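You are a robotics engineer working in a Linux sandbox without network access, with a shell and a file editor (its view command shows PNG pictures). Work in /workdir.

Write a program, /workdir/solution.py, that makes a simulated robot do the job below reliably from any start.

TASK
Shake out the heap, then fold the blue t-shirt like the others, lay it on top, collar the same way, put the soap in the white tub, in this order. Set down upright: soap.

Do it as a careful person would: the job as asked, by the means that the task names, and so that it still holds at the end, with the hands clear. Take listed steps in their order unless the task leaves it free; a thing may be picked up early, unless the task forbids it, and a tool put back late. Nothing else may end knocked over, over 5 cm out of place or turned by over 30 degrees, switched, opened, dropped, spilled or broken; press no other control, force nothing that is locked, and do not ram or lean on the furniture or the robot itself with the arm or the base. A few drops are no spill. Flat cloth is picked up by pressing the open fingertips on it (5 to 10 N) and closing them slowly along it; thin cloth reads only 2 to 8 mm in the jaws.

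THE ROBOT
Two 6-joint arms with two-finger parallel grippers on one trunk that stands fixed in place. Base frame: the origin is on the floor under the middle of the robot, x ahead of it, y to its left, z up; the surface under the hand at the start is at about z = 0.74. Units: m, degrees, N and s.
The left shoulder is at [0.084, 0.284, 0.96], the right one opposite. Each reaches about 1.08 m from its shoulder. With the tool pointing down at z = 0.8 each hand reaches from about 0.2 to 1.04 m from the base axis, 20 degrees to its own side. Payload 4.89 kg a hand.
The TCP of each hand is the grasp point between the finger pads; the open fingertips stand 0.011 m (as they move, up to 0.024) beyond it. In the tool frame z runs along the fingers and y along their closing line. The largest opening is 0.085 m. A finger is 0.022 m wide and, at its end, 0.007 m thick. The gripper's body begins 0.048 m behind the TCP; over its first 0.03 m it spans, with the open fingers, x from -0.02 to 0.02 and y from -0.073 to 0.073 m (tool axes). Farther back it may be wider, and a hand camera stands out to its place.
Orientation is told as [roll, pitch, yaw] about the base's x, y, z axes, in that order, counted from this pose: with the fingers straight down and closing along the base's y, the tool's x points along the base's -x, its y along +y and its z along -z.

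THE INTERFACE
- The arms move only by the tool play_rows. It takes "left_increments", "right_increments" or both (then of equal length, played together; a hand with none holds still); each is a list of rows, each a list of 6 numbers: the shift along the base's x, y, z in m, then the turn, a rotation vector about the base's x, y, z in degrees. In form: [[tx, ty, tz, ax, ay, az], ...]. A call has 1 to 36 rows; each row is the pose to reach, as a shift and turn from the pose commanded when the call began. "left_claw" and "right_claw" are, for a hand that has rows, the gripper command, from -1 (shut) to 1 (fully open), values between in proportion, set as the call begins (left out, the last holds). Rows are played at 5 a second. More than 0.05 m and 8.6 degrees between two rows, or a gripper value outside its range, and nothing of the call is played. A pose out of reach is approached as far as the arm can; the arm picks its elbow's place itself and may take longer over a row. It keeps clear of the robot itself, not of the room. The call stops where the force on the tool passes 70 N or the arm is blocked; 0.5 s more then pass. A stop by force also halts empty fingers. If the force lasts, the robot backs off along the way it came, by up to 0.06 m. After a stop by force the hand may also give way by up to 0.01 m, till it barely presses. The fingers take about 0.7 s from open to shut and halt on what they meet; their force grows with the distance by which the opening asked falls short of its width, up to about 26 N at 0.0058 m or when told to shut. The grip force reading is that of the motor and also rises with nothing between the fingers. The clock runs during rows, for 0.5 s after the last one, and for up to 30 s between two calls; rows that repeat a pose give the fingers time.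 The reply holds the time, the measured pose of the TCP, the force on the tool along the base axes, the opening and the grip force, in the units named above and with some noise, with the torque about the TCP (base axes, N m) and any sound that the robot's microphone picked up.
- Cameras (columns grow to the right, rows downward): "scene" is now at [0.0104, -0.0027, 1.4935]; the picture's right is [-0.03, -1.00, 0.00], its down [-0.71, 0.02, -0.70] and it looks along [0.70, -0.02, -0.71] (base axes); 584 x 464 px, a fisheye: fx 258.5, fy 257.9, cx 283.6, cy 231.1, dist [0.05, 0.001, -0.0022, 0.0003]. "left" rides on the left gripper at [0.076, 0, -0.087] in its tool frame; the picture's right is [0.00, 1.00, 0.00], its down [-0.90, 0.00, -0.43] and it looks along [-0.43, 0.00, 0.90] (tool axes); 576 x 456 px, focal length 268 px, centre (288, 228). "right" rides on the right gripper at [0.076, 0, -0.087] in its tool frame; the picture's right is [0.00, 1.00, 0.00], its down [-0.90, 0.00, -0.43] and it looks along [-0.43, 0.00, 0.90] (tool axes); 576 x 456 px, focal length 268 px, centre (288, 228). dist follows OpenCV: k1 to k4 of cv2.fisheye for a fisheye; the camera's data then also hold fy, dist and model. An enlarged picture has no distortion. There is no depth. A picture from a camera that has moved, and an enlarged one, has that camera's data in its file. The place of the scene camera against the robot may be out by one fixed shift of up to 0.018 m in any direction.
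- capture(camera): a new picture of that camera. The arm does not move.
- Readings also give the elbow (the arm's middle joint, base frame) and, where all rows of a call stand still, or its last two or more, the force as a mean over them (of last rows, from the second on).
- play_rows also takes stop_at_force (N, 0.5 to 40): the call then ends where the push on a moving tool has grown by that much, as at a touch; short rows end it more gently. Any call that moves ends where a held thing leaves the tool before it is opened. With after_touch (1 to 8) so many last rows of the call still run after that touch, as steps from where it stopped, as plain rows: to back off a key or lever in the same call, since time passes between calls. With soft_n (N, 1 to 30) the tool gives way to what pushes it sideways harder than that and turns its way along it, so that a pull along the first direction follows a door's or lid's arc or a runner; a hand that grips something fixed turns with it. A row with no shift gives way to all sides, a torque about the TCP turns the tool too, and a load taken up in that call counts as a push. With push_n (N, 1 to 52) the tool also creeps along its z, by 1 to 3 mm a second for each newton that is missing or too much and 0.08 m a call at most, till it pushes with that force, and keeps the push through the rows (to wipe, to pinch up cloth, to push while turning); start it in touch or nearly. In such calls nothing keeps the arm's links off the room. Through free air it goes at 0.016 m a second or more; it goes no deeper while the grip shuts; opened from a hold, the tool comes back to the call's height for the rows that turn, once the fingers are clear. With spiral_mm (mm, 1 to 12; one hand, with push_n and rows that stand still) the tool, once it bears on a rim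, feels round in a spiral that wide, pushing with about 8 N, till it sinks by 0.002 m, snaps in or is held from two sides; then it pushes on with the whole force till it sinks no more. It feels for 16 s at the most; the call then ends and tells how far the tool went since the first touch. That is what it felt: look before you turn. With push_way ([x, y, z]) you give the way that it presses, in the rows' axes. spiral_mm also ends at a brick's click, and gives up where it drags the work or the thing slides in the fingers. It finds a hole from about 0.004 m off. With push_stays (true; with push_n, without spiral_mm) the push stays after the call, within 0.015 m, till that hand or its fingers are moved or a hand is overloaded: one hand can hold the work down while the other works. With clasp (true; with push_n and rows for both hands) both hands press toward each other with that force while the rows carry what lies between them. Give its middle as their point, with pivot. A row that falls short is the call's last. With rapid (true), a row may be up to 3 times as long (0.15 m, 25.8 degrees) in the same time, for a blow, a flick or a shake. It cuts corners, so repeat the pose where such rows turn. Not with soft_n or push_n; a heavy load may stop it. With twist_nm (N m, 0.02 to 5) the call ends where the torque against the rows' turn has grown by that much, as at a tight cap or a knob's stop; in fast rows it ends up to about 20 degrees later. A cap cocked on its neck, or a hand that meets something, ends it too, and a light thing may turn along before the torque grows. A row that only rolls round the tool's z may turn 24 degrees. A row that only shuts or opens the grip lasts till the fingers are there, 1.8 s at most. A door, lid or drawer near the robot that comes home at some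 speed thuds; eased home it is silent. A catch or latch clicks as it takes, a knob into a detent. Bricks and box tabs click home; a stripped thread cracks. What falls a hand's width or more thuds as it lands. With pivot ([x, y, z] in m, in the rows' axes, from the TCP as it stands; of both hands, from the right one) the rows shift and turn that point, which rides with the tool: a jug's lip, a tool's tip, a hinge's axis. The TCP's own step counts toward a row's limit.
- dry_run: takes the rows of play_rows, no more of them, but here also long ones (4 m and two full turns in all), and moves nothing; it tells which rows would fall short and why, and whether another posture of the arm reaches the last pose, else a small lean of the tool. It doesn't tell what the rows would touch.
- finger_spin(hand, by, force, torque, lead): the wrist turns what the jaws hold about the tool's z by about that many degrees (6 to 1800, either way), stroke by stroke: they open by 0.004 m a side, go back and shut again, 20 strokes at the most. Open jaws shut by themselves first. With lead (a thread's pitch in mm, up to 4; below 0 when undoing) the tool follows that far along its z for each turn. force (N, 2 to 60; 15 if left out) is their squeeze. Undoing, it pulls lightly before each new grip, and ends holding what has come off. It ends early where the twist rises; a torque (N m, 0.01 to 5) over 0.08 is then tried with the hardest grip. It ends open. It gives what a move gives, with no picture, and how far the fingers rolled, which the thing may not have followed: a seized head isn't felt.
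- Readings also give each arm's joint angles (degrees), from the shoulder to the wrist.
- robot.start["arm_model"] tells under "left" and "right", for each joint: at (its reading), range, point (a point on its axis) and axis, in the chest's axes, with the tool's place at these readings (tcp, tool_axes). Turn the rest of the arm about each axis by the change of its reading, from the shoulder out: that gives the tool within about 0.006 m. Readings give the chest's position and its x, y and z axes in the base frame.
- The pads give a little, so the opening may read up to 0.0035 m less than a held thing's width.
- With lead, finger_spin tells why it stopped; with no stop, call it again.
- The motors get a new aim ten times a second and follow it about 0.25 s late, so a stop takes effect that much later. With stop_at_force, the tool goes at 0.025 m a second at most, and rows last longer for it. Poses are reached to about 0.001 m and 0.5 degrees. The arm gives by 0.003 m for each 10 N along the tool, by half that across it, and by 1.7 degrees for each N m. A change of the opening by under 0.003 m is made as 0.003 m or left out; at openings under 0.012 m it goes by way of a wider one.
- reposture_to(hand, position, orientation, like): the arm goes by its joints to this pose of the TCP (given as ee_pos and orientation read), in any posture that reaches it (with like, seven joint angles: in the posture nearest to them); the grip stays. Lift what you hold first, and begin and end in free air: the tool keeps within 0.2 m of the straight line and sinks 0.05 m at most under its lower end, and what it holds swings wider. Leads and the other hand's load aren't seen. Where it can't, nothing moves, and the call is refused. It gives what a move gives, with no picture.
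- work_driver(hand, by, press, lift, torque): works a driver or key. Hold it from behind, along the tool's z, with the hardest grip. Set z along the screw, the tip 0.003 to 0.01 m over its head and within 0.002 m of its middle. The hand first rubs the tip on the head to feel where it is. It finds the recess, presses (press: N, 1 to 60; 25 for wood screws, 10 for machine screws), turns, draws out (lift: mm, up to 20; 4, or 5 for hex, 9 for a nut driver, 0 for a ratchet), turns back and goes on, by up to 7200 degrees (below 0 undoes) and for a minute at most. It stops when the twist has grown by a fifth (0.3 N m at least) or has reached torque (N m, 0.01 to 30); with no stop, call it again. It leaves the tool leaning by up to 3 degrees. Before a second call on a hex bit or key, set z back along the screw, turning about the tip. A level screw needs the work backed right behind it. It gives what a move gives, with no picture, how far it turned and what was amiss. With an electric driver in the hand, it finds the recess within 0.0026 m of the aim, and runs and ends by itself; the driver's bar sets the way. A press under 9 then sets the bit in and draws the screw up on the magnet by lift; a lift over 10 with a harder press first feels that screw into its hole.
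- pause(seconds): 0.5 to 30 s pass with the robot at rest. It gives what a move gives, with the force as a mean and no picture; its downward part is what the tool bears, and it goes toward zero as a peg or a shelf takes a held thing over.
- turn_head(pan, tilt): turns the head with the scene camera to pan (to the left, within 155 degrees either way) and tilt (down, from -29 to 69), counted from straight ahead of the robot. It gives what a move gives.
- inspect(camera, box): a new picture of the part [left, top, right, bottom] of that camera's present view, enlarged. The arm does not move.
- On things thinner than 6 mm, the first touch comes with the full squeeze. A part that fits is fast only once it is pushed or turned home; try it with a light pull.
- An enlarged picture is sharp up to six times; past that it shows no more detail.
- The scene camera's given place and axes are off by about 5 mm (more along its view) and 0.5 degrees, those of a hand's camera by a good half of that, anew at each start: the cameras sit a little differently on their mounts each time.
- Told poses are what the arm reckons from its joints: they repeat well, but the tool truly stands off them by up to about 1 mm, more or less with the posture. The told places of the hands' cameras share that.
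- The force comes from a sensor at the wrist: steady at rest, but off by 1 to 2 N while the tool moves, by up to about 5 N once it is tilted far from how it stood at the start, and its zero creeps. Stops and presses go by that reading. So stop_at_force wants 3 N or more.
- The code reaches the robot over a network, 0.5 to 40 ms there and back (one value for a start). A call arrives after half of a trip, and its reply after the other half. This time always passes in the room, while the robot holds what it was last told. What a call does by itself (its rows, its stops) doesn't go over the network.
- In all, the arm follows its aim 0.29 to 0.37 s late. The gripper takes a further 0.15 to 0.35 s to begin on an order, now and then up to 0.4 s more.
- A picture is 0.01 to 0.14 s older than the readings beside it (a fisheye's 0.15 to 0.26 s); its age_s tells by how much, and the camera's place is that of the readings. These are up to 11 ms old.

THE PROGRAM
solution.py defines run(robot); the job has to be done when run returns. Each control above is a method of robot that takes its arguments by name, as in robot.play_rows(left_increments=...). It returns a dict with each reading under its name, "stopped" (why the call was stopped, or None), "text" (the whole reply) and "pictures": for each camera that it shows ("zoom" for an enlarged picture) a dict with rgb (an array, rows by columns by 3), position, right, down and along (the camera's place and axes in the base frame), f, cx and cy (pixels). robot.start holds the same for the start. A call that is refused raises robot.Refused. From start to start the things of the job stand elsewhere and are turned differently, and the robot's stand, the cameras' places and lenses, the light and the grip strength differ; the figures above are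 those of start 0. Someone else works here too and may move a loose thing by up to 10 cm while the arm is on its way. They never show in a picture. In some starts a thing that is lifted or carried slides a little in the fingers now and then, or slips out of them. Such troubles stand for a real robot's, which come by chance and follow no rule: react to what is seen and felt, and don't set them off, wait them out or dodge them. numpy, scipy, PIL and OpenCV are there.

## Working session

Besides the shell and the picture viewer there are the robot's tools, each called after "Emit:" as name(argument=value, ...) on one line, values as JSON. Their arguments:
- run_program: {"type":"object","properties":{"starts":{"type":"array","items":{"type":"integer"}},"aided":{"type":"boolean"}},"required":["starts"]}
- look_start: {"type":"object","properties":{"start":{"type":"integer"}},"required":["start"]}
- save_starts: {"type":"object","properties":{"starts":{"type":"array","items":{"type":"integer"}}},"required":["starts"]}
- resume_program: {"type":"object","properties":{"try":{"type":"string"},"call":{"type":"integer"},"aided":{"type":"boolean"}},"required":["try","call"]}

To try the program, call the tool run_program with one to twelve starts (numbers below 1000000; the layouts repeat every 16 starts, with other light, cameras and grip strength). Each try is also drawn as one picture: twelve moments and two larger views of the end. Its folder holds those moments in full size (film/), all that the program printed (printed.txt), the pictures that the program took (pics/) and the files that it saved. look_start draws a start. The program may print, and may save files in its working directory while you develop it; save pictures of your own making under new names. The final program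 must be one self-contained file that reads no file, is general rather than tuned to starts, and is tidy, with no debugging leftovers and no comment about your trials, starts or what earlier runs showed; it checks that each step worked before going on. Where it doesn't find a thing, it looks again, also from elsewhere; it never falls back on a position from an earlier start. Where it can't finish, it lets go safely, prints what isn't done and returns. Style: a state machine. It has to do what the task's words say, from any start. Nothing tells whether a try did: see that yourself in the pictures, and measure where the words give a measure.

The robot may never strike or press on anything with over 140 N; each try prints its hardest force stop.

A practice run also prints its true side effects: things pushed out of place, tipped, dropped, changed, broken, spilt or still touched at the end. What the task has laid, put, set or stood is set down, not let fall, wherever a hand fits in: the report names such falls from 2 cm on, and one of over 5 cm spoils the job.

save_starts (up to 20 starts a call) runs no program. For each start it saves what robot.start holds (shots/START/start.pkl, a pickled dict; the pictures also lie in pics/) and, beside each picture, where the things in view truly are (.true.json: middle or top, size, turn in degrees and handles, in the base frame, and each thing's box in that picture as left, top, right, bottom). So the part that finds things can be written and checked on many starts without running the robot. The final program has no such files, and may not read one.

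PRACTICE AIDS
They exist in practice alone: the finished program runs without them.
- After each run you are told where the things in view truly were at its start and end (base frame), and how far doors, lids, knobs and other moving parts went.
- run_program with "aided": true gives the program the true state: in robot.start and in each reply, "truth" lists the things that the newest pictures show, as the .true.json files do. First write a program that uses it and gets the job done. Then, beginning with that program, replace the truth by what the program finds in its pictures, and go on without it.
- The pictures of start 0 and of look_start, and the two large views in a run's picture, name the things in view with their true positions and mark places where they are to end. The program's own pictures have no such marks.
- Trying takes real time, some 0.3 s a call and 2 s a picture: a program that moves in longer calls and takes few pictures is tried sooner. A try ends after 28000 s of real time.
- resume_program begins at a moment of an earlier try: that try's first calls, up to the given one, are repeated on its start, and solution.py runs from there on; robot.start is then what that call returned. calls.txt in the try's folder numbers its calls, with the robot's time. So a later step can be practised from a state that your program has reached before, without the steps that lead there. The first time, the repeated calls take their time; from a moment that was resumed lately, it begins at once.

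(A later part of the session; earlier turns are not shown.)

View /workdir/runs/002_start0/pics/002_left.png

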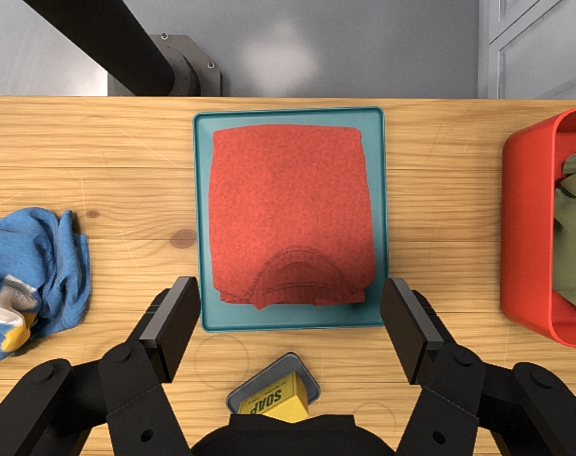

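View /workdir/runs/002_start0/film.png

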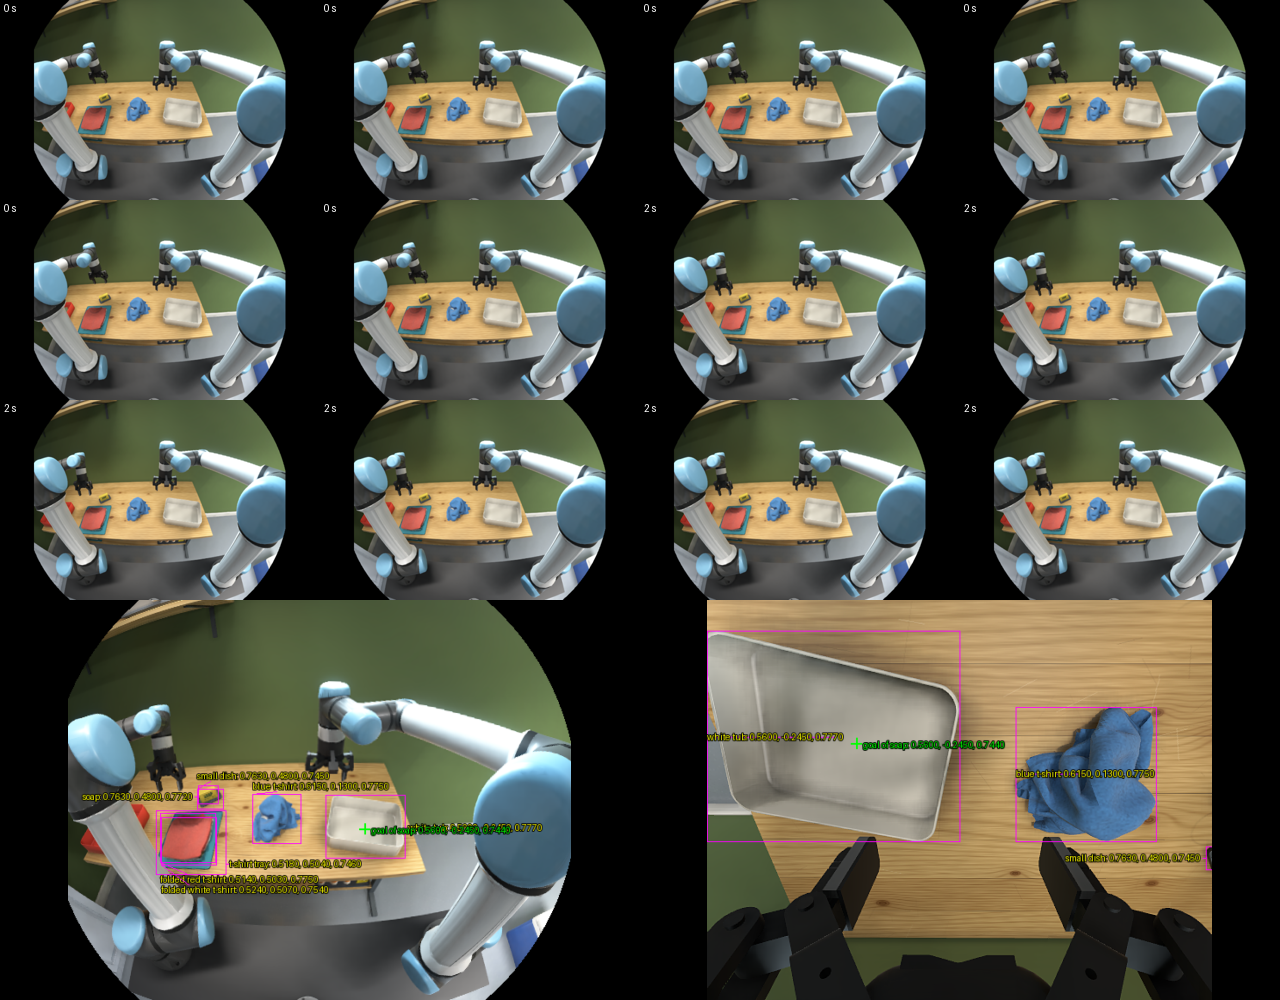

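```bash
cd /workdir; cat > dev/lib.py <<'EOF'
import numpy as np, time, json, pickle, cv2
from scipy.spatial.transform import Rotation as R, Slerp
from PIL import Image
R0=np.diag([-1.,1,-1])
def rot(rpy): return R.from_euler('xyz',rpy,degrees=True)
class Rig:
    def __init__(s,robot):
        s.r=robot; s.st=dict(robot.start); s.truth=robot.start.get('truth'); s.t0=time.time(); s.n=0
        if 'left_ee_pos' not in s.st: s.call('pause',seconds=0.5)
    def call(s,name,**k):
        t=time.time()
        r=getattr(s.r,name)(**k); s.n+=1
        s.st.update({a:b for a,b in r.items() if a not in('pictures',)})
        if r.get('truth'): s.truth=r['truth']
        if r.get('stopped'): print('  stopped:',r['stopped'])
        s.last=r; s.dt=time.time()-t
        return r
    def pos(s,h): return np.array(s.st[h+'_ee_pos'])
    def ori(s,h): return rot(s.st[h+'_orientation'])
    def show(s,tag=''):
        print(tag,'n',s.n,'t',s.st['time_s'],'real %.1f'%s.dt,*[f"{h[0]}: {s.st[h+'_ee_pos']} {s.st[h+'_orientation']} F{s.st[h+'_wrist_force']} o{s.st[h+'_opening']} g{s.st[h+'_grip_force']}" for h in('left','right')],sep=' ')
    def path(s,paths,claws={},step=0.04,ang=8,hold=0,**k):
        """paths: {hand:[(pos,rpy or Rotation or None),...]}"""
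        hs=list(paths); W={}
        for h in hs:
            w=[(s.pos(h),s.ori(h))]
            for p,o in paths[h]:
                w.append((w[-1][0] if p is None else np.array(p,float), w[-1][1] if o is None else (o if isinstance(o,R) else rot(o))))
            W[h]=w
        P={h:[] for h in hs}
        for i in range(1,len(W[hs[0]])):
            st=step[i-1] if isinstance(step,(list,tuple)) else step
            n=max(1,max(int(np.ceil(max(np.linalg.norm(W[h][i][0]-W[h][i-1][0])/st,np.degrees((W[h][i][1]*W[h][i-1][1].inv()).magnitude())/ang)-1e-6)) for h in hs))
            for h in hs:
                (a,ra),(b,rb)=W[h][i-1],W[h][i]; rv=(rb*ra.inv()).as_rotvec()
                for j in range(1,n+1): P[h].append((a+(b-a)*j/n,R.from_rotvec(rv*j/n)*ra))
        for h in hs: P[h]+= [P[h][-1]]*hold
        base={h:W[h][0] for h in hs}
        N=len(P[hs[0]])
        for i in range(0,N,36):
            kw=dict(k)
            for h in hs:
                p0,r0=base[h]
                kw[h+'_increments']=[list(map(float,p-p0))+list(map(float,(r*r0.inv()).as_rotvec(degrees=True))) for p,r in P[h][i:i+36]]
                base[h]=P[h][i:i+36][-1]
                if h in claws and i==0: kw[h+'_claw']=claws[h]
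            r=s.call('play_rows',**kw)
            if r['stopped']: break
        return r
    def go(s,h,p=None,o=None,claw=None,**k):
        return s.path({h:[(p,o)]},claws={} if claw is None else {h:claw},**k)
    def cap(s,c):
        return s.call('capture',camera=c)['pictures'][c]
    def zoom(s,c,box):
        return s.call('inspect',camera=c,box=[int(b) for b in box])['pictures']['zoom']
    def thing(s,name):
        for t in s.truth:
            if t['name']==name: return t
def project(c,P):
    P=np.asarray(P,float); d=P-np.array(c['position'])
    x=d@np.array(c['right']); y=d@np.array(c['down']); z=d@np.array(c['along'])
    if c.get('model')=='fisheye':
        r=np.hypot(x,y)+1e-12; th=np.arctan2(r,z); k=c['dist']
        td=th*(1+k[0]*th**2+k[1]*th**4+k[2]*th**6+k[3]*th**8)
        return np.stack([c['cx']+c['f']*td*x/r,c['cy']+c['fy']*td*y/r],-1)
    z=np.where(z>1e-3,z,1e-3)
    return np.stack([c['cx']+c['f']*x/z,c['cy']+c['f']*y/z],-1)
def ortho(c,x0,x1,y0,y1,z=0.74,res=0.002):
    xs=np.arange(x1,x0,-res); ys=np.arange(y1,y0,-res)
    X,Y=np.meshgrid(xs,ys,indexing='ij')
    uv=project(c,np.stack([X,Y,np.full_like(X,z)],-1)).astype(np.float32)
    return cv2.remap(c['rgb'],uv[...,0],uv[...,1],cv2.INTER_CUBIC)
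def load(path):
    c=json.load(open(path[:-4]+'.json')); c['rgb']=np.array(Image.open(path).convert('RGB')); return c
EOF
cat > dev/mont.py <<'EOF'
import sys,numpy as np,glob
from PIL import Image,ImageDraw
# mont.py out cols width files...
out,cols,w=sys.argv[1],int(sys.argv[2]),int(sys.argv[3]); fs=sys.argv[4:]
ims=[Image.open(f).convert('RGB') for f in fs]
ims=[i.resize((w,int(i.height*w/i.width)),Image.LANCZOS) for i in ims]
h=max(i.height for i in ims); rows=(len(ims)+cols-1)//cols
M=Image.new('RGB',(w*cols,h*rows))
for k,(i,f) in enumerate(zip(ims,fs)):
    ImageDraw.Draw(i).text((3,3),f.split('/')[-1][:-4],fill=(255,255,0))
    M.paste(i,(k%cols*w,k//cols*h))
M.save(out)
EOF
cat > solution.py <<'EOF'
import sys; sys.path.insert(0,'/workdir/dev')
from lib import *
def run(robot):
    g=Rig(robot)
    g.go('right',[0.55,-0.35,1.1])
    g.go('left',[0.40,0.50,0.88],[0,-30,0]); g.show(); g.cap('left')
    g.go('left',[0.5,0.50,0.95],[0,0,0]);
    g.go('left',[0.72,0.50,0.87],[0,70,0]); g.show(); g.cap('left')
    g.go('left',[0.55,0.50,0.98],[0,0,0]);
    g.go('left',[0.52,0.36,0.90],[0,0,90]);
    g.go('left',[0.52,0.36,0.83],[0,-30,90]); g.show(); g.cap('left')
    g.go('left',[0.52,0.45,1.05],[0,0,0]);
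    g.go('left',[0.52,0.75,1.1],[0,0,0]);
    c=g.cap('scene')
    uv=project(c,[0.514,0.503,0.775]); g.zoom('scene',[uv[0]-55,uv[1]-45,uv[0]+55,uv[1]+45])
    uv=project(c,[0.615,0.13,0.775]); g.zoom('scene',[uv[0]-55,uv[1]-45,uv[0]+55,uv[1]+45])
    print(g.last['text'], {k:(v if k!='rgb' else v.shape) for k,v in g.last['pictures']['zoom'].items()})
    g.call('turn_head',pan=0,tilt=45); print(g.last['text'])
EOF
```

```text
(no output)
```

Emit:
run_program(starts=[0])

```text
start 0: the program ran to its end; ended at 23 s after 16 calls; force stops 0; side effects: none; picture: runs/003_start0/film.png
truly, at the start (base frame, m): blue t-shirt middle [0.615, 0.13, 0.775], its own corners (two of the hem, then the upper outer ends) [[0.534, 0.135, 0.742], [0.61, 0.153, 0.741], [0.632, 0.032, 0.741], [0.554, 0.203, 0.743]], the middle of its top edge [0.706, 0.077, 0.741], 17% lying open; soap middle [0.763, 0.48, 0.772], turned 121.0 degrees; wash tub top [0.56, -0.245, 0.744], turned -102.0 degrees; folded red t-shirt middle [0.514, 0.503, 0.775], turned -87.0 degrees; white tub middle [0.56, -0.245, 0.777], turned -102.0 degrees; small dish middle [0.763, 0.48, 0.745], turned 126.0 degrees; folded white t-shirt middle [0.524, 0.507, 0.754], turned -88.0 degrees; t-shirt tray middle [0.518, 0.504, 0.746], turned -88.0 degrees
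truly, at the end (base frame, m): blue t-shirt middle [0.615, 0.13, 0.775], its own corners (two of the hem, then the upper outer ends) [[0.534, 0.135, 0.742], [0.61, 0.153, 0.741], [0.632, 0.032, 0.741], [0.554, 0.203, 0.743]], the middle of its top edge [0.706, 0.077, 0.741], 17% lying open; soap middle [0.763, 0.48, 0.772], turned 121.0 degrees; wash tub top [0.56, -0.245, 0.744], turned -102.0 degrees; white tub middle [0.56, -0.245, 0.777], turned -102.0 degrees; green shorts middle [0.527, 0.967, 0.777], its own corners (two of the hem, then the upper outer ends) [[0.475, 0.976, 0.745], [0.48, 0.859, 0.745], [0.588, 0.844, 0.747], [0.615, 0.994, 0.747]], the middle of its top edge [0.543, 0.889, 0.745], 18% lying open; red tub middle [0.526, 0.958, 0.777], turned -90.0 degrees; folded red t-shirt middle [0.514, 0.503, 0.775], turned -87.0 degrees; folded white t-shirt middle [0.524, 0.507, 0.754], turned -88.0 degrees; t-shirt tray middle [0.518, 0.504, 0.746], turned -88.0 degrees
 n 2 t 4.5 real 2.8 l: [0.4089, 0.4959, 0.8855] [-0.1, -29.1, 0.2] F[1.6, -0.4, -1.1] o0.0851 g0.0 r: [0.5499, -0.3497, 1.1002] [-0.1, -0.1, 0.1] F[-0.5, 0.1, -0.7] o0.0851 g0.0
 n 5 t 8.7 real 1.9 l: [0.7017, 0.5003, 0.8753] [-0.2, 64.4, -0.3] F[-2.2, -1.1, 3.3] o0.0851 g0.0 r: [0.5499, -0.35, 1.1002] [-0.1, -0.1, 0.0] F[-0.1, -0.5, 0.0] o0.0851 g0.1
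 n 9 t 16.0 real 0.8 l: [0.52, 0.3594, 0.8296] [0.1, -30.0, 89.7] F[-0.7, -1.2, -0.4] o0.0851 g0.0 r: [0.5499, -0.35, 1.1001] [-0.1, -0.1, 0.1] F[-0.2, 0.0, -0.2] o0.0851 g0.2
5.02 times; it has an f, cx and cy of its own {'position': array([ 0.0104, -0.0025,  1.4935]), 'right': array([-2.750e-02, -9.996e-01,  1.000e-04]), 'down': array([-0.7089,  0.0195, -0.705 ]), 'along': array([ 0.7047, -0.0194, -0.7092]), 'f': 1298.4, 'cx': 515.5, 'cy': 173.5, 'age_s': 0.251, 'rgb': (584, 584, 3)}
time_s: 22.6
left_ee_pos: [0.5203, 0.75, 1.0995]
left_orientation: [0.0, 0.5, 0.2]
left_wrist_force: [0.0, -0.3, 0.2]
left_wrist_torque: [0.05, -0.01, 0.01]
left_opening: 0.0851
left_grip_force: 0.0
left_joint angles: [-49.2, 8.4, 0.0, 87.2, 95.3, 90.4, -49.0]
left_elbow: [0.1059, 0.4619, 1.38]
right_ee_pos: [0.5498, -0.35, 1.1001]
right_orientation: [-0.1, -0.1, 0.1]
right_wrist_force: [-0.5, 0.4, 0.2]
right_wrist_torque: [-0.05, -0.09, -0.01]
right_opening: 0.0851
right_grip_force: 0.0
right_joint angles: [-7.5, -1.8, 0.0, 98.1, 96.4, 90.1, -7.6]
right_elbow: [0.0469, -0.4111, 1.385]
chest position: [-0.0, 0.0001, 0.96]
chest axes: [[1.0, 0.0, 0.0], [0.0, 1.0, 0.0], [0.0, 0.0, 1.0]]
head pan, tilt: [-0.1, 45.0]
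```

```bash
cd /workdir; ls runs/003_start0/pics; python3 dev/mont.py dev/v/m.png 3 520 $(ls runs/003_start0/pics/*.png | grep -v 000_)
```

```text
000_left.json
000_left.png
000_right.json
000_right.png
000_scene.json
000_scene.png
003_left.json
003_left.png
007_left.json
007_left.png
012_left.json
012_left.png
016_scene.json
016_scene.png
017_zoom.json
017_zoom.png
018_zoom.json
018_zoom.png
```

View /workdir/dev/v/m.png

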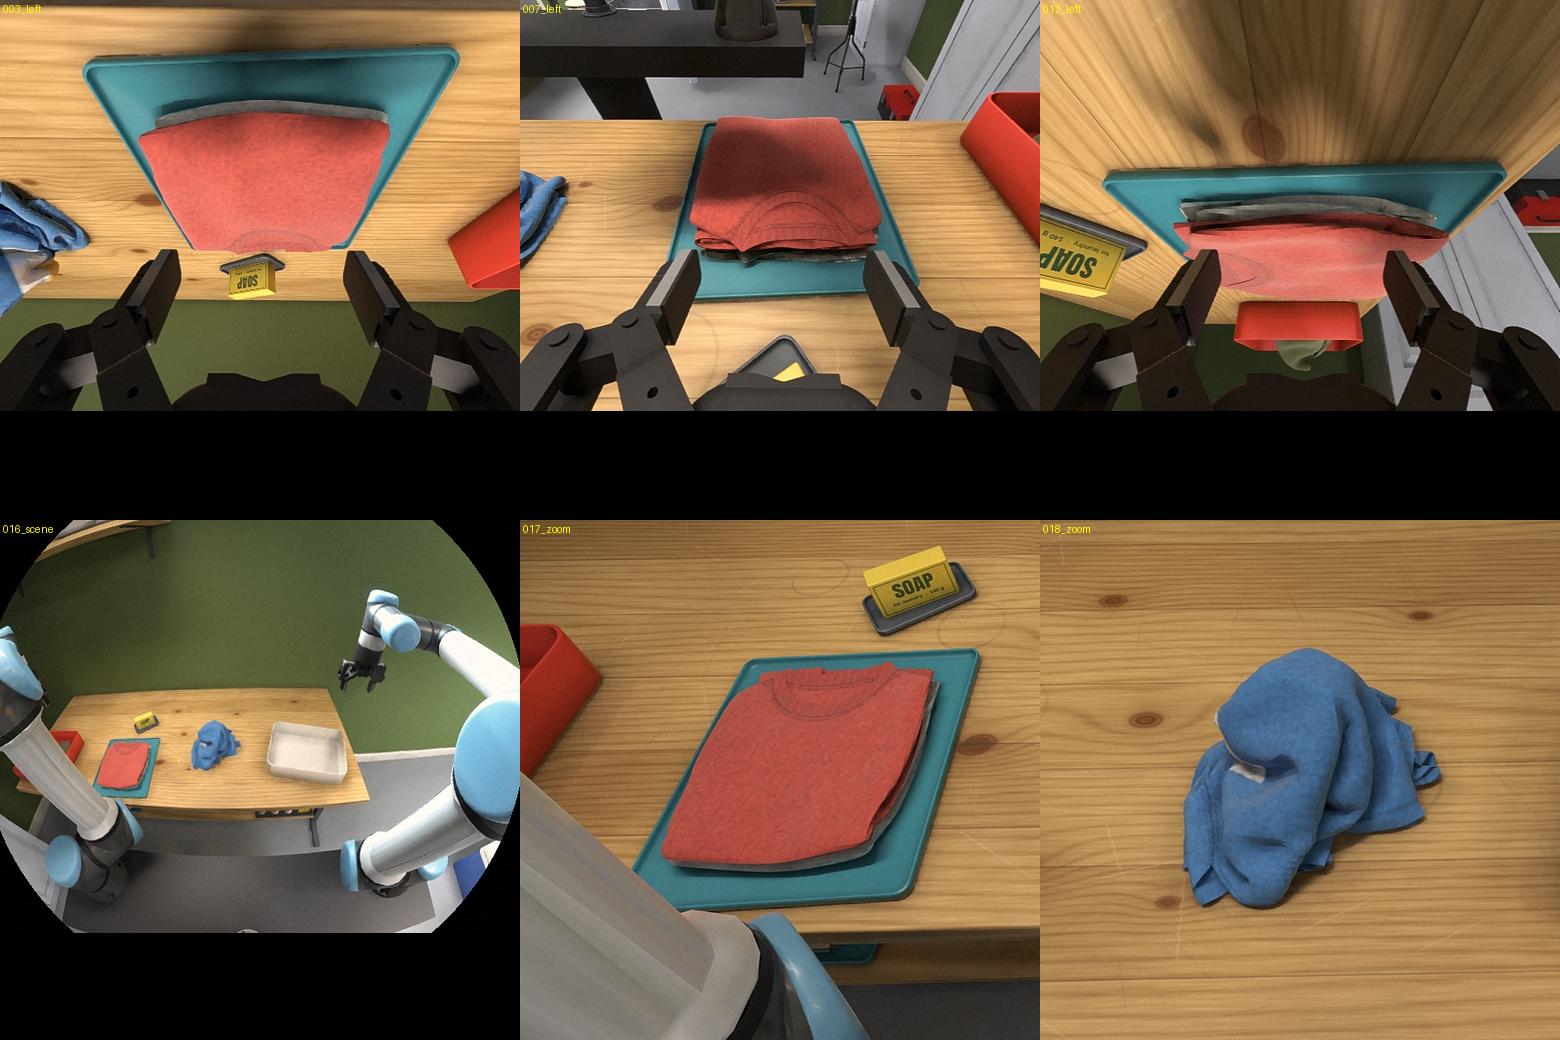

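```bash
cd /workdir; cat > solution.py <<'EOF'
import sys; sys.path.insert(0,'/workdir/dev')
from lib import *
def run(robot):
    g=Rig(robot)
    T=lambda: print({k:v for k,v in g.thing('blue t-shirt').items() if k!='name'} if g.thing('blue t-shirt') else None)
    g.call('turn_head',pan=5,tilt=40)
    g.path({'right':[([0.55,-0.35,1.1],None)],'left':[([0.615,0.13,0.95],None)]})
    g.go('left',[0.615,0.13,0.76],step=0.02,stop_at_force=5); g.show('down')
    g.go('left',claw=-1,hold=5); g.show('shut')
    g.go('left',[0.615,0.13,1.35]); g.show('up')
    g.call('pause',seconds=1); g.show()
    c=g.cap('scene'); T()
    uv=project(c,[0.615,0.13,1.05]); g.zoom('scene',[uv[0]-130,uv[1]-130,uv[0]+130,uv[1]+130])
    g.go('left',None,[0,0,90]); g.show('up')
    g.zoom('scene',[uv[0]-130,uv[1]-130,uv[0]+130,uv[1]+130]);T()
    g.cap('left')
EOF
```

```text
(no output)
```

Emit:
run_program(starts=[0], aided=true)

```text
start 0: the program ran to its end; ended at 24 s after 11 calls; force stops 0; side effects: beach tee is still touched; picture: runs/004_start0/film.png
truly, at the start (base frame, m): blue t-shirt middle [0.615, 0.13, 0.775], its own corners (two of the hem, then the upper outer ends) [[0.534, 0.135, 0.742], [0.61, 0.153, 0.741], [0.632, 0.032, 0.741], [0.554, 0.203, 0.743]], the middle of its top edge [0.706, 0.077, 0.741], 17% lying open; soap middle [0.763, 0.48, 0.772], turned 121.0 degrees; wash tub top [0.56, -0.245, 0.744], turned -102.0 degrees; folded red t-shirt middle [0.514, 0.503, 0.775], turned -87.0 degrees; white tub middle [0.56, -0.245, 0.777], turned -102.0 degrees; small dish middle [0.763, 0.48, 0.745], turned 126.0 degrees; folded white t-shirt middle [0.524, 0.507, 0.754], turned -88.0 degrees; t-shirt tray middle [0.518,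 0.504, 0.746], turned -88.0 degrees
truly, at the end (base frame, m): blue t-shirt middle [0.614, 0.136, 1.277], its own corners (two of the hem, then the upper outer ends) [[0.625, 0.078, 1.168], [0.619, 0.133, 1.292], [0.624, 0.158, 1.214], [0.61, 0.114, 1.117]], the middle of its top edge [0.609, 0.236, 1.238], 11% lying open; soap middle [0.763, 0.48, 0.772], turned 121.0 degrees; wash tub top [0.56, -0.245, 0.744], turned -102.0 degrees; white tub middle [0.56, -0.245, 0.777], turned -102.0 degrees
  stopped: stopped in row 10 (left hand): the force on the tool changed by as much as was asked; the commanded pose now lies on the row's line, as far along as the tool got
down n 3 t 11.4 real 32.6 l: [0.6154, 0.1304, 0.7724] [0.0, 0.0, 0.0] F[-0.1, 0.4, 2.6] o0.0851 g0.2 r: [0.55, -0.3501, 1.1001] [-0.1, -0.1, 0.1] F[0.3, 0.4, -0.5] o0.0851 g0.1
shut n 4 t 15.3 real 47.8 l: [0.6157, 0.1301, 0.7791] [0.0, -0.2, -0.1] F[-0.6, 0.8, 13.6] o0.0215 g24.4 r: [0.5496, -0.3501, 1.1003] [-0.1, -0.1, 0.1] F[0.1, 0.6, -0.3] o0.0851 g0.1
up n 5 t 19.1 real 31.3 l: [0.6145, 0.1301, 1.3427] [0.0, 0.0, 0.0] F[-0.2, 0.2, -1.2] o0.0192 g23.7 r: [0.55, -0.3501, 1.1001] [-0.1, -0.1, 0.1] F[-0.3, 0.3, -0.4] o0.0851 g0.1
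 n 6 t 20.7 real 10.5 l: [0.6145, 0.13, 1.343] [0.0, 0.0, 0.0] F[-0.3, 0.4, -0.9] o0.0192 g23.0 r: [0.5499, -0.3501, 1.1002] [-0.1, -0.1, 0.1] F[-0.2, 0.5, -0.2] o0.0851 g0.0
{'centre': [0.618, 0.127, 1.283], 'corners': [[0.506, 0.142, 1.241], [0.542, 0.076, 1.198], [0.722, 0.084, 1.268], [0.681, 0.196, 1.223]], 'top_z': 1.376, 'own_corners': [[0.561, 0.117, 1.175], [0.615, 0.129, 1.294], [0.649, 0.112, 1.221], [0.592, 0.14, 1.125]], 'lies_open': 0.12, 'neck': [0.722, 0.106, 1.258]}
up n 9 t 24.1 real 42.9 l: [0.6145, 0.13, 1.3432] [0.1, 0.0, 90.0] F[-0.3, -0.3, -1.1] o0.0166 g17.8 r: [0.5499, -0.35, 1.1002] [-0.1, -0.1, 0.1] F[-0.3, 0.3, -0.1] o0.0851 g0.0
{'centre': [0.614, 0.136, 1.277], 'corners': [[0.533, 0.182, 1.222], [0.6, 0.027, 1.231], [0.676, 0.079, 1.19], [0.623, 0.245, 1.244]], 'top_z': 1.376, 'own_corners': [[0.625, 0.079, 1.168], [0.619, 0.133, 1.292], [0.624, 0.158, 1.214], [0.61, 0.114, 1.117]], 'lies_open': 0.11, 'neck': [0.61, 0.236, 1.238]}
```

```bash
cd /workdir; python3 dev/mont.py dev/v/m.png 2 520 $(ls runs/004_start0/pics/*.png | grep -v 000_); ps aux | head -20
```

```text
USER       PID %CPU %MEM    VSZ   RSS TTY      STAT START   TIME COMMAND
root         1  0.5  0.3  65936 13196 ?        S<Ll 01:33   0:03 /process_api --firecracker-init --addr 0.0.0.0:2024 --max-ws-buffer-size 32768 --block-local-connections --log-vsock-port 5002 --control-vsock-port 5001 --listen-vsock-port 2024 --tcp-readiness-only --auth-required
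root         2  0.0  0.0      0     0 ?        S    01:33   0:00 [kthreadd]
root         3  0.0  0.0      0     0 ?        S    01:33   0:00 [pool_workqueue_release]
root         4  0.0  0.0      0     0 ?        I<   01:33   0:00 [kworker/R-rcu_gp]
root         5  0.0  0.0      0     0 ?        I<   01:33   0:00 [kworker/R-sync_wq]
root         6  0.0  0.0      0     0 ?        I<   01:33   0:00 [kworker/R-kvfree_rcu_reclaim]
root         7  0.0  0.0      0     0 ?        I<   01:33   0:00 [kworker/R-slub_flushwq]
root         8  0.0  0.0      0     0 ?        I<   01:33   0:00 [kworker/R-netns]
root        10  0.0  0.0      0     0 ?        I<   01:33   0:00 [kworker/0:0H-kblockd]
root        11  0.0  0.0      0     0 ?        I    01:33   0:00 [kworker/0:1-cgroup_pidlist_destroy]
root        12  0.0  0.0      0     0 ?        I    01:33   0:00 [kworker/u8:0-writeback]
root        13  0.0  0.0      0     0 ?        I<   01:33   0:00 [kworker/R-mm_percpu_wq]
root        14  0.0  0.0      0     0 ?        S    01:33   0:00 [ksoftirqd/0]
root        15  0.0  0.0      0     0 ?        I    01:33   0:00 [rcu_preempt]
root        16  0.0  0.0      0     0 ?        S    01:33   0:00 [rcu_exp_par_gp_kthread_worker/0]
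root        17  0.0  0.0      0     0 ?        S    01:33   0:00 [rcu_exp_gp_kthread_worker]
root        18  0.0  0.0      0     0 ?        S    01:33   0:00 [migration/0]
root        19  0.0  0.0      0     0 ?        I<   01:33   0:00 [kworker/R-vmap_drain]
root        20  0.0  0.0      0     0 ?        I<   01:33   0:00 [kworker/R-vmap_drain_helpers]
```

View /workdir/dev/v/m.png

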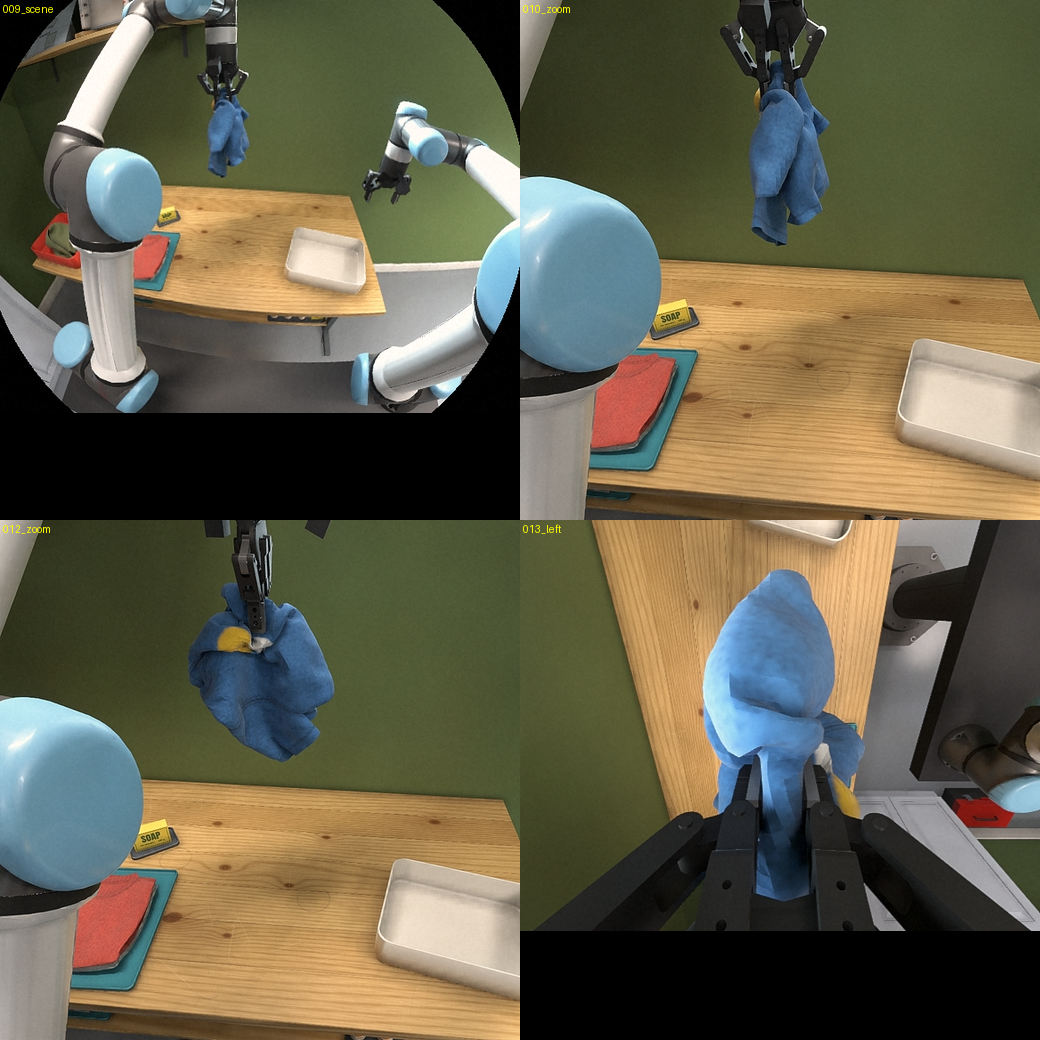

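```bash
cd /workdir; which gcc g++ cc clang tcc rustc go as ld; python3 - <<'EOF'
import pkgutil
print(sorted(m.name for m in pkgutil.iter_modules() if 'site-packages' in str(getattr(m.module_finder,'path',''))))
EOF
df -h /workdir | tail -1; lscpu | grep -E "Model name|Flags" | cut -c1-300
cat > dev/kin.py <<'EOF'
import numpy as np,pickle
from scipy.spatial.transform import Rotation as R
R0=np.diag([-1.,1,-1])
class Arm:
    def __init__(s,m,chest=(0,0,0.96)):
        idx=[0,1,3,4,5,6]
        s.q0=np.radians(np.array(m['at'])[idx]); s.rng=np.radians(np.array(m['range'])[idx])
        s.P=np.array(m['point'])[idx]+chest; s.A=np.array(m['axis'])[idx]; s.A/=np.linalg.norm(s.A,axis=1)[:,None]
        s.tcp=np.array(m['tcp'])+chest; s.T=np.array(m['tool_axes']).T
    def fk(s,q):
        M=np.eye(3); t=np.zeros(3); P=[];A=[]
        for i in range(6):
            p=M@s.P[i]+t; a=M@s.A[i]; P.append(p);A.append(a)
            r=R.from_rotvec(a*(q[i]-s.q0[i])).as_matrix()
            M=r@M; t=r@(t-p)+p
        return M@s.tcp+t, M@s.T, np.array(P),np.array(A)
    def ik(s,p,T,q,it=40):
        q=q.copy()
        for _ in range(it):
            x,M,P,A=s.fk(q)
            e=np.r_[p-x,0.3*R.from_matrix(T@M.T).as_rotvec()]
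            if np.linalg.norm(e)<2e-4: break
            J=np.r_[np.cross(A,x-P).T,0.3*A.T]
            dq=J.T@np.linalg.solve(J@J.T+1e-4*np.eye(6),e)
            dq*=min(1,0.3/np.abs(dq).max())
            q=np.clip(q+dq,s.rng[:,0],s.rng[:,1])
        return q,np.linalg.norm(e)
    def follow(s,p,T,q=None,n=12):
        q=s.q0.copy() if q is None else q
        x,M,_,_=s.fk(q); rv=R.from_matrix(T@M.T).as_rotvec(); worst=0
        for i in range(1,n+1):
            q,e=s.ik(x+(np.array(p)-x)*i/n,R.from_rotvec(rv*i/n).as_matrix()@M,q); worst=max(worst,e)
        return q,e,worst
def arms():
    d=pickle.load(open('/workdir/shots/0/start.pkl','rb'))
    return {h:Arm(d['arm_model'][h]) for h in('left','right')}
def T(rpy): return R.from_euler('xyz',rpy,degrees=True).as_matrix()@R0
EOF
cd dev; python3 - <<'EOF'
from kin import *
A=arms()
np.set_printoptions(precision=2,suppress=True,linewidth=150)
for p,o in [([0.6,0.1,1.4],[0,0,0]),([0.5,0.1,1.45],[0,0,0]),([0.6,0.1,1.5],[0,-45,-30]),([0.6,0.1,1.6],[0,-90,-30]),([0.6,0.1,1.7],[0,-90,-30]),([0.6,0.1,1.6],[0,-90,-60]),([0.6,0.1,0.9],[0,-90,-30]),([0.6,0.1,0.9],[0,-90,-60]),([0.6,0.1,0.9],[0,-90,-90]),([0.6,0.1,0.9],[-90,0,0]),([0.6,0.1,0.9],[-60,0,0]),([0.95,0.2,0.76],[0,0,0]),([0.95,-0.1,0.76],[0,-20,0]),([0.35,-0.1,0.76],[0,0,0]),([0.68,0.5,0.8],[0,0,0])]:
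    q,e,w=A['left'].follow(p,T(o)); print(p,o,np.degrees(q),'%.3f %.3f'%(e,w))
for p,o in [([0.8,0.46,0.8],[0,0,0]),([0.66,0.5,0.8],[0,0,0]),([0.66,0.5,0.8],[30,0,0]),([0.66,0.5,1.05],[30,0,0]),([0.8,0.46,0.8],[30,0,0]),([0.8,0.46,0.8],[0,-30,45])]:
    q,e,w=A['right'].follow(p,T(o)); print('R',p,o,np.degrees(q),'%.3f %.3f'%(e,w))
EOF
```

```text
['OpenGL', 'PIL', 'absl', 'etils', 'fsspec', 'glfw', 'importlib_resources', 'mujoco', 'numpy', 'scipy', 'typing_extensions', 'zipp']
/dev/vda        252G  1.4G   80G   2% /
[0.6, 0.1, 1.4] [0, 0, 0] [ 57.3  -28.2  151.94 -66.   128.44  -6.03] 0.986 0.986
[0.5, 0.1, 1.45] [0, 0, 0] [ 81.05 -32.69 143.49 -66.   148.16 -18.81] 0.877 0.877
[0.6, 0.1, 1.5] [0, -45, -30] [ 13.82   5.26  50.84  99.94  78.63 -11.59] 0.000 0.000
[0.6, 0.1, 1.6] [0, -90, -30] [ 10.72  -1.77  74.68 162.91  70.71   0.  ] 0.000 0.000
[0.6, 0.1, 1.7] [0, -90, -30] [ 10.72   4.68  51.83 146.51  70.71   0.  ] 0.000 0.000
[0.6, 0.1, 1.6] [0, -90, -60] [ -3.26   5.1   67.6  162.71  26.73   0.02] 0.000 0.000
[0.6, 0.1, 0.9] [0, -90, -30] [ 10.72  56.91 122.29 269.2   70.71   0.  ] 0.000 0.000
[0.6, 0.1, 0.9] [0, -90, -60] [ -3.26  57.48 114.65 262.16  26.73   0.02] 0.000 0.000
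[0.6, 0.1, 0.9] [0, -90, -90] [  -6.     38.74   99.29   48.49    6.   -175.  ] 0.024 0.024
[0.6, 0.1, 0.9] [-90, 0, 0] [ -6.    38.76  99.26  48.33   6.   -89.69] 0.000 0.000
[0.6, 0.1, 0.9] [-60, 0, 0] [ -2.52  27.2  114.93 137.76  30.09  -5.04] 0.000 0.000
[0.95, 0.2, 0.76] [0, 0, 0] [ 5.48 78.81 17.12 95.93 89.99  5.48] 0.000 0.000
[0.95, -0.1, 0.76] [0, -20, 0] [ 24.66 100.39   2.    95.64  98.    23.23] 0.150 0.150
[0.35, -0.1, 0.76] [0, 0, 0] [ 47.85  34.25 107.84 142.08  89.99  47.84] 0.000 0.000
[0.68, 0.5, 0.8] [0, 0, 0] [-19.73  32.92 101.57 134.49  89.99 -19.73] 0.000 0.000
R [0.8, 0.46, 0.8] [0, 0, 0] [ 43.39  57.27 104.17 -66.    90.61  43.37] 0.921 0.921
R [0.66, 0.5, 0.8] [0, 0, 0] [ 49.93  52.2  111.96 -66.    90.35  50.2 ] 0.902 0.902
R [0.66, 0.5, 0.8] [30, 0, 0] [45.34 99.91  2.   92.1  69.42 49.92] 0.450 0.450
R [0.66, 0.5, 1.05] [30, 0, 0] [ 45.   101.44   2.    22.08  68.83  51.38] 0.814 0.814
R [0.8, 0.46, 0.8] [30, 0, 0] [ 38.33 107.43   2.    66.57  66.86  43.73] 0.634 0.634
R [0.8, 0.46, 0.8] [0, -30, 45] [ 42.87 106.91   2.    90.27  88.7   -1.7 ] 0.466 0.466which: no gcc in (/usr/local/sbin:/usr/local/bin:/usr/sbin:/usr/bin:/sbin:/bin)
which: no g++ in (/usr/local/sbin:/usr/local/bin:/usr/sbin:/usr/bin:/sbin:/bin)
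which: no cc in (/usr/local/sbin:/usr/local/bin:/usr/sbin:/usr/bin:/sbin:/bin)
which: no clang in (/usr/local/sbin:/usr/local/bin:/usr/sbin:/usr/bin:/sbin:/bin)
which: no tcc in (/usr/local/sbin:/usr/local/bin:/usr/sbin:/usr/bin:/sbin:/bin)
which: no rustc in (/usr/local/sbin:/usr/local/bin:/usr/sbin:/usr/bin:/sbin:/bin)
which: no go in (/usr/local/sbin:/usr/local/bin:/usr/sbin:/usr/bin:/sbin:/bin)
which: no as in (/usr/local/sbin:/usr/local/bin:/usr/sbin:/usr/bin:/sbin:/bin)
which: no ld in (/usr/local/sbin:/usr/local/bin:/usr/sbin:/usr/bin:/sbin:/bin)
bash: lscpu: command not found
```

```bash
cd /workdir; cat >> dev/lib.py <<'EOF'
def blue(rgb):
    a=cv2.GaussianBlur(rgb,(3,3),0).astype(np.float32)+4
    r,g,b=a[...,0],a[...,1],a[...,2]
    return (b>1.45*r)&(b>1.15*g)&(b>25)
def inmask(c,m,P,outside=True):
    uv=np.round(project(c,P)).astype(int); H,W=m.shape
    ok=(uv[:,0]>=0)&(uv[:,0]<W)&(uv[:,1]>=0)&(uv[:,1]<H)
    out=np.full(len(P),outside); out[ok]=m[uv[ok,1],uv[ok,0]]; return out
def zoom_at(g,cam,p,half):
    c=g.cams[cam]; uv=project(c,p); H,W=c['rgb'].shape[:2]
    u=np.clip(uv[0],half,W-half); v=np.clip(uv[1],half,H-half)
    return g.zoom(cam,[u-half,v-half,u+half,v+half])
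def TT(g,tag=''):
    t=g.thing('blue t-shirt')
    print(tag,'TRUTH',t and (t['own_corners'],t['neck'],t['lies_open']))
    return t
EOF
cat > solution.py <<'EOF'
import sys; sys.path.insert(0,'/workdir/dev')
from lib import *
S={'left':1,'right':-1}
def run(robot):
    g=Rig(robot); t0=time.time(); print('begin',t0)
    t=g.thing('blue t-shirt'); hx,hy=t['centre'][:2]
    g.call('turn_head',pan=5,tilt=30); g.cams={'scene':g.cap('scene')}
    P=np.array([0.62,hy]); O={h:[0,-65,-45*S[h]] for h in S}
    D={h:rot(O[h]).apply([0,0,-1]) for h in S}
    def stand(h,z): return np.r_[P,z]-0.2*D[h]
    g.path({'right':[(stand('right',1.1),O['right'])],'left':[([hx,hy,0.93],None)]},step=0.05)
    g.go('left',[hx,hy,0.825]); g.go('left',claw=-1,hold=0); g.show('shut')
    g.go('left',np.r_[P,1.5],O['left'],step=0.05,hold=3); g.show('up')
    h,o='left','right'
    for it in range(3):
        cs=zoom_at(g,'scene',np.r_[P,1.2],150); TT(g)
        ms=blue(cs['rgb'])
        zs=np.arange(0.76,g.pos(h)[2]-0.1,0.006); xs=np.arange(-0.12,0.121,0.006)
        V=np.stack(np.meshgrid(P[0]+xs,P[1]+xs,zs,indexing='ij'),-1).reshape(-1,3)
        V=V[inmask(cs,ms,V,False)]
        near=V[np.abs(V[:,0]-P[0])<0.01]; zl=near[:,2].min(); print('rough low',zl)
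        g.go(o,stand(o,max(zl,0.9)),O[o],claw=1,step=0.05); g.show('stand')
        cs=zoom_at(g,'scene',np.r_[P,1.2],150); ms=blue(cs['rgb'])
        ch=g.cap(o); mh=blue(ch['rgb']); TT(g)
        V=V[inmask(cs,ms,V,False)&inmask(ch,mh,V,False)]
        low=V[V[:,2]<V[:,2].min()+0.025]; tip=low.mean(0); tip[2]=V[:,2].min()+0.025; print('tip',tip,low.std(0))
        g.path({o:[(tip-0.08*D[o],None),(tip+0.005*D[o],None)]},step=0.04); g.cap(o)
        g.go(o,claw=-1); g.show('grab'); g.cap(o)
        L=g.pos(h)[2]-tip[2]
        w=np.array([0,0.42*L,0]); c=np.r_[P,1.4]
        g.path({h:[(c+S[h]*w,None)],o:[(c+S[o]*w,None)]},step=0.05,hold=2); g.show('spread')
        zoom_at(g,'scene',np.r_[P,1.25],170); TT(g)
        if it==2: break
        g.path({h:[(None,None),(stand(h,1.25)+[0,0.1*S[h],0],None)],o:[(None,None),(np.r_[P,1.62],None)]},claws={h:1},step=0.05,hold=4); g.show('hang')
        h,o=o,h
    print('end',time.time(),time.time()-t0)
EOF
```

```text
(no output)
```

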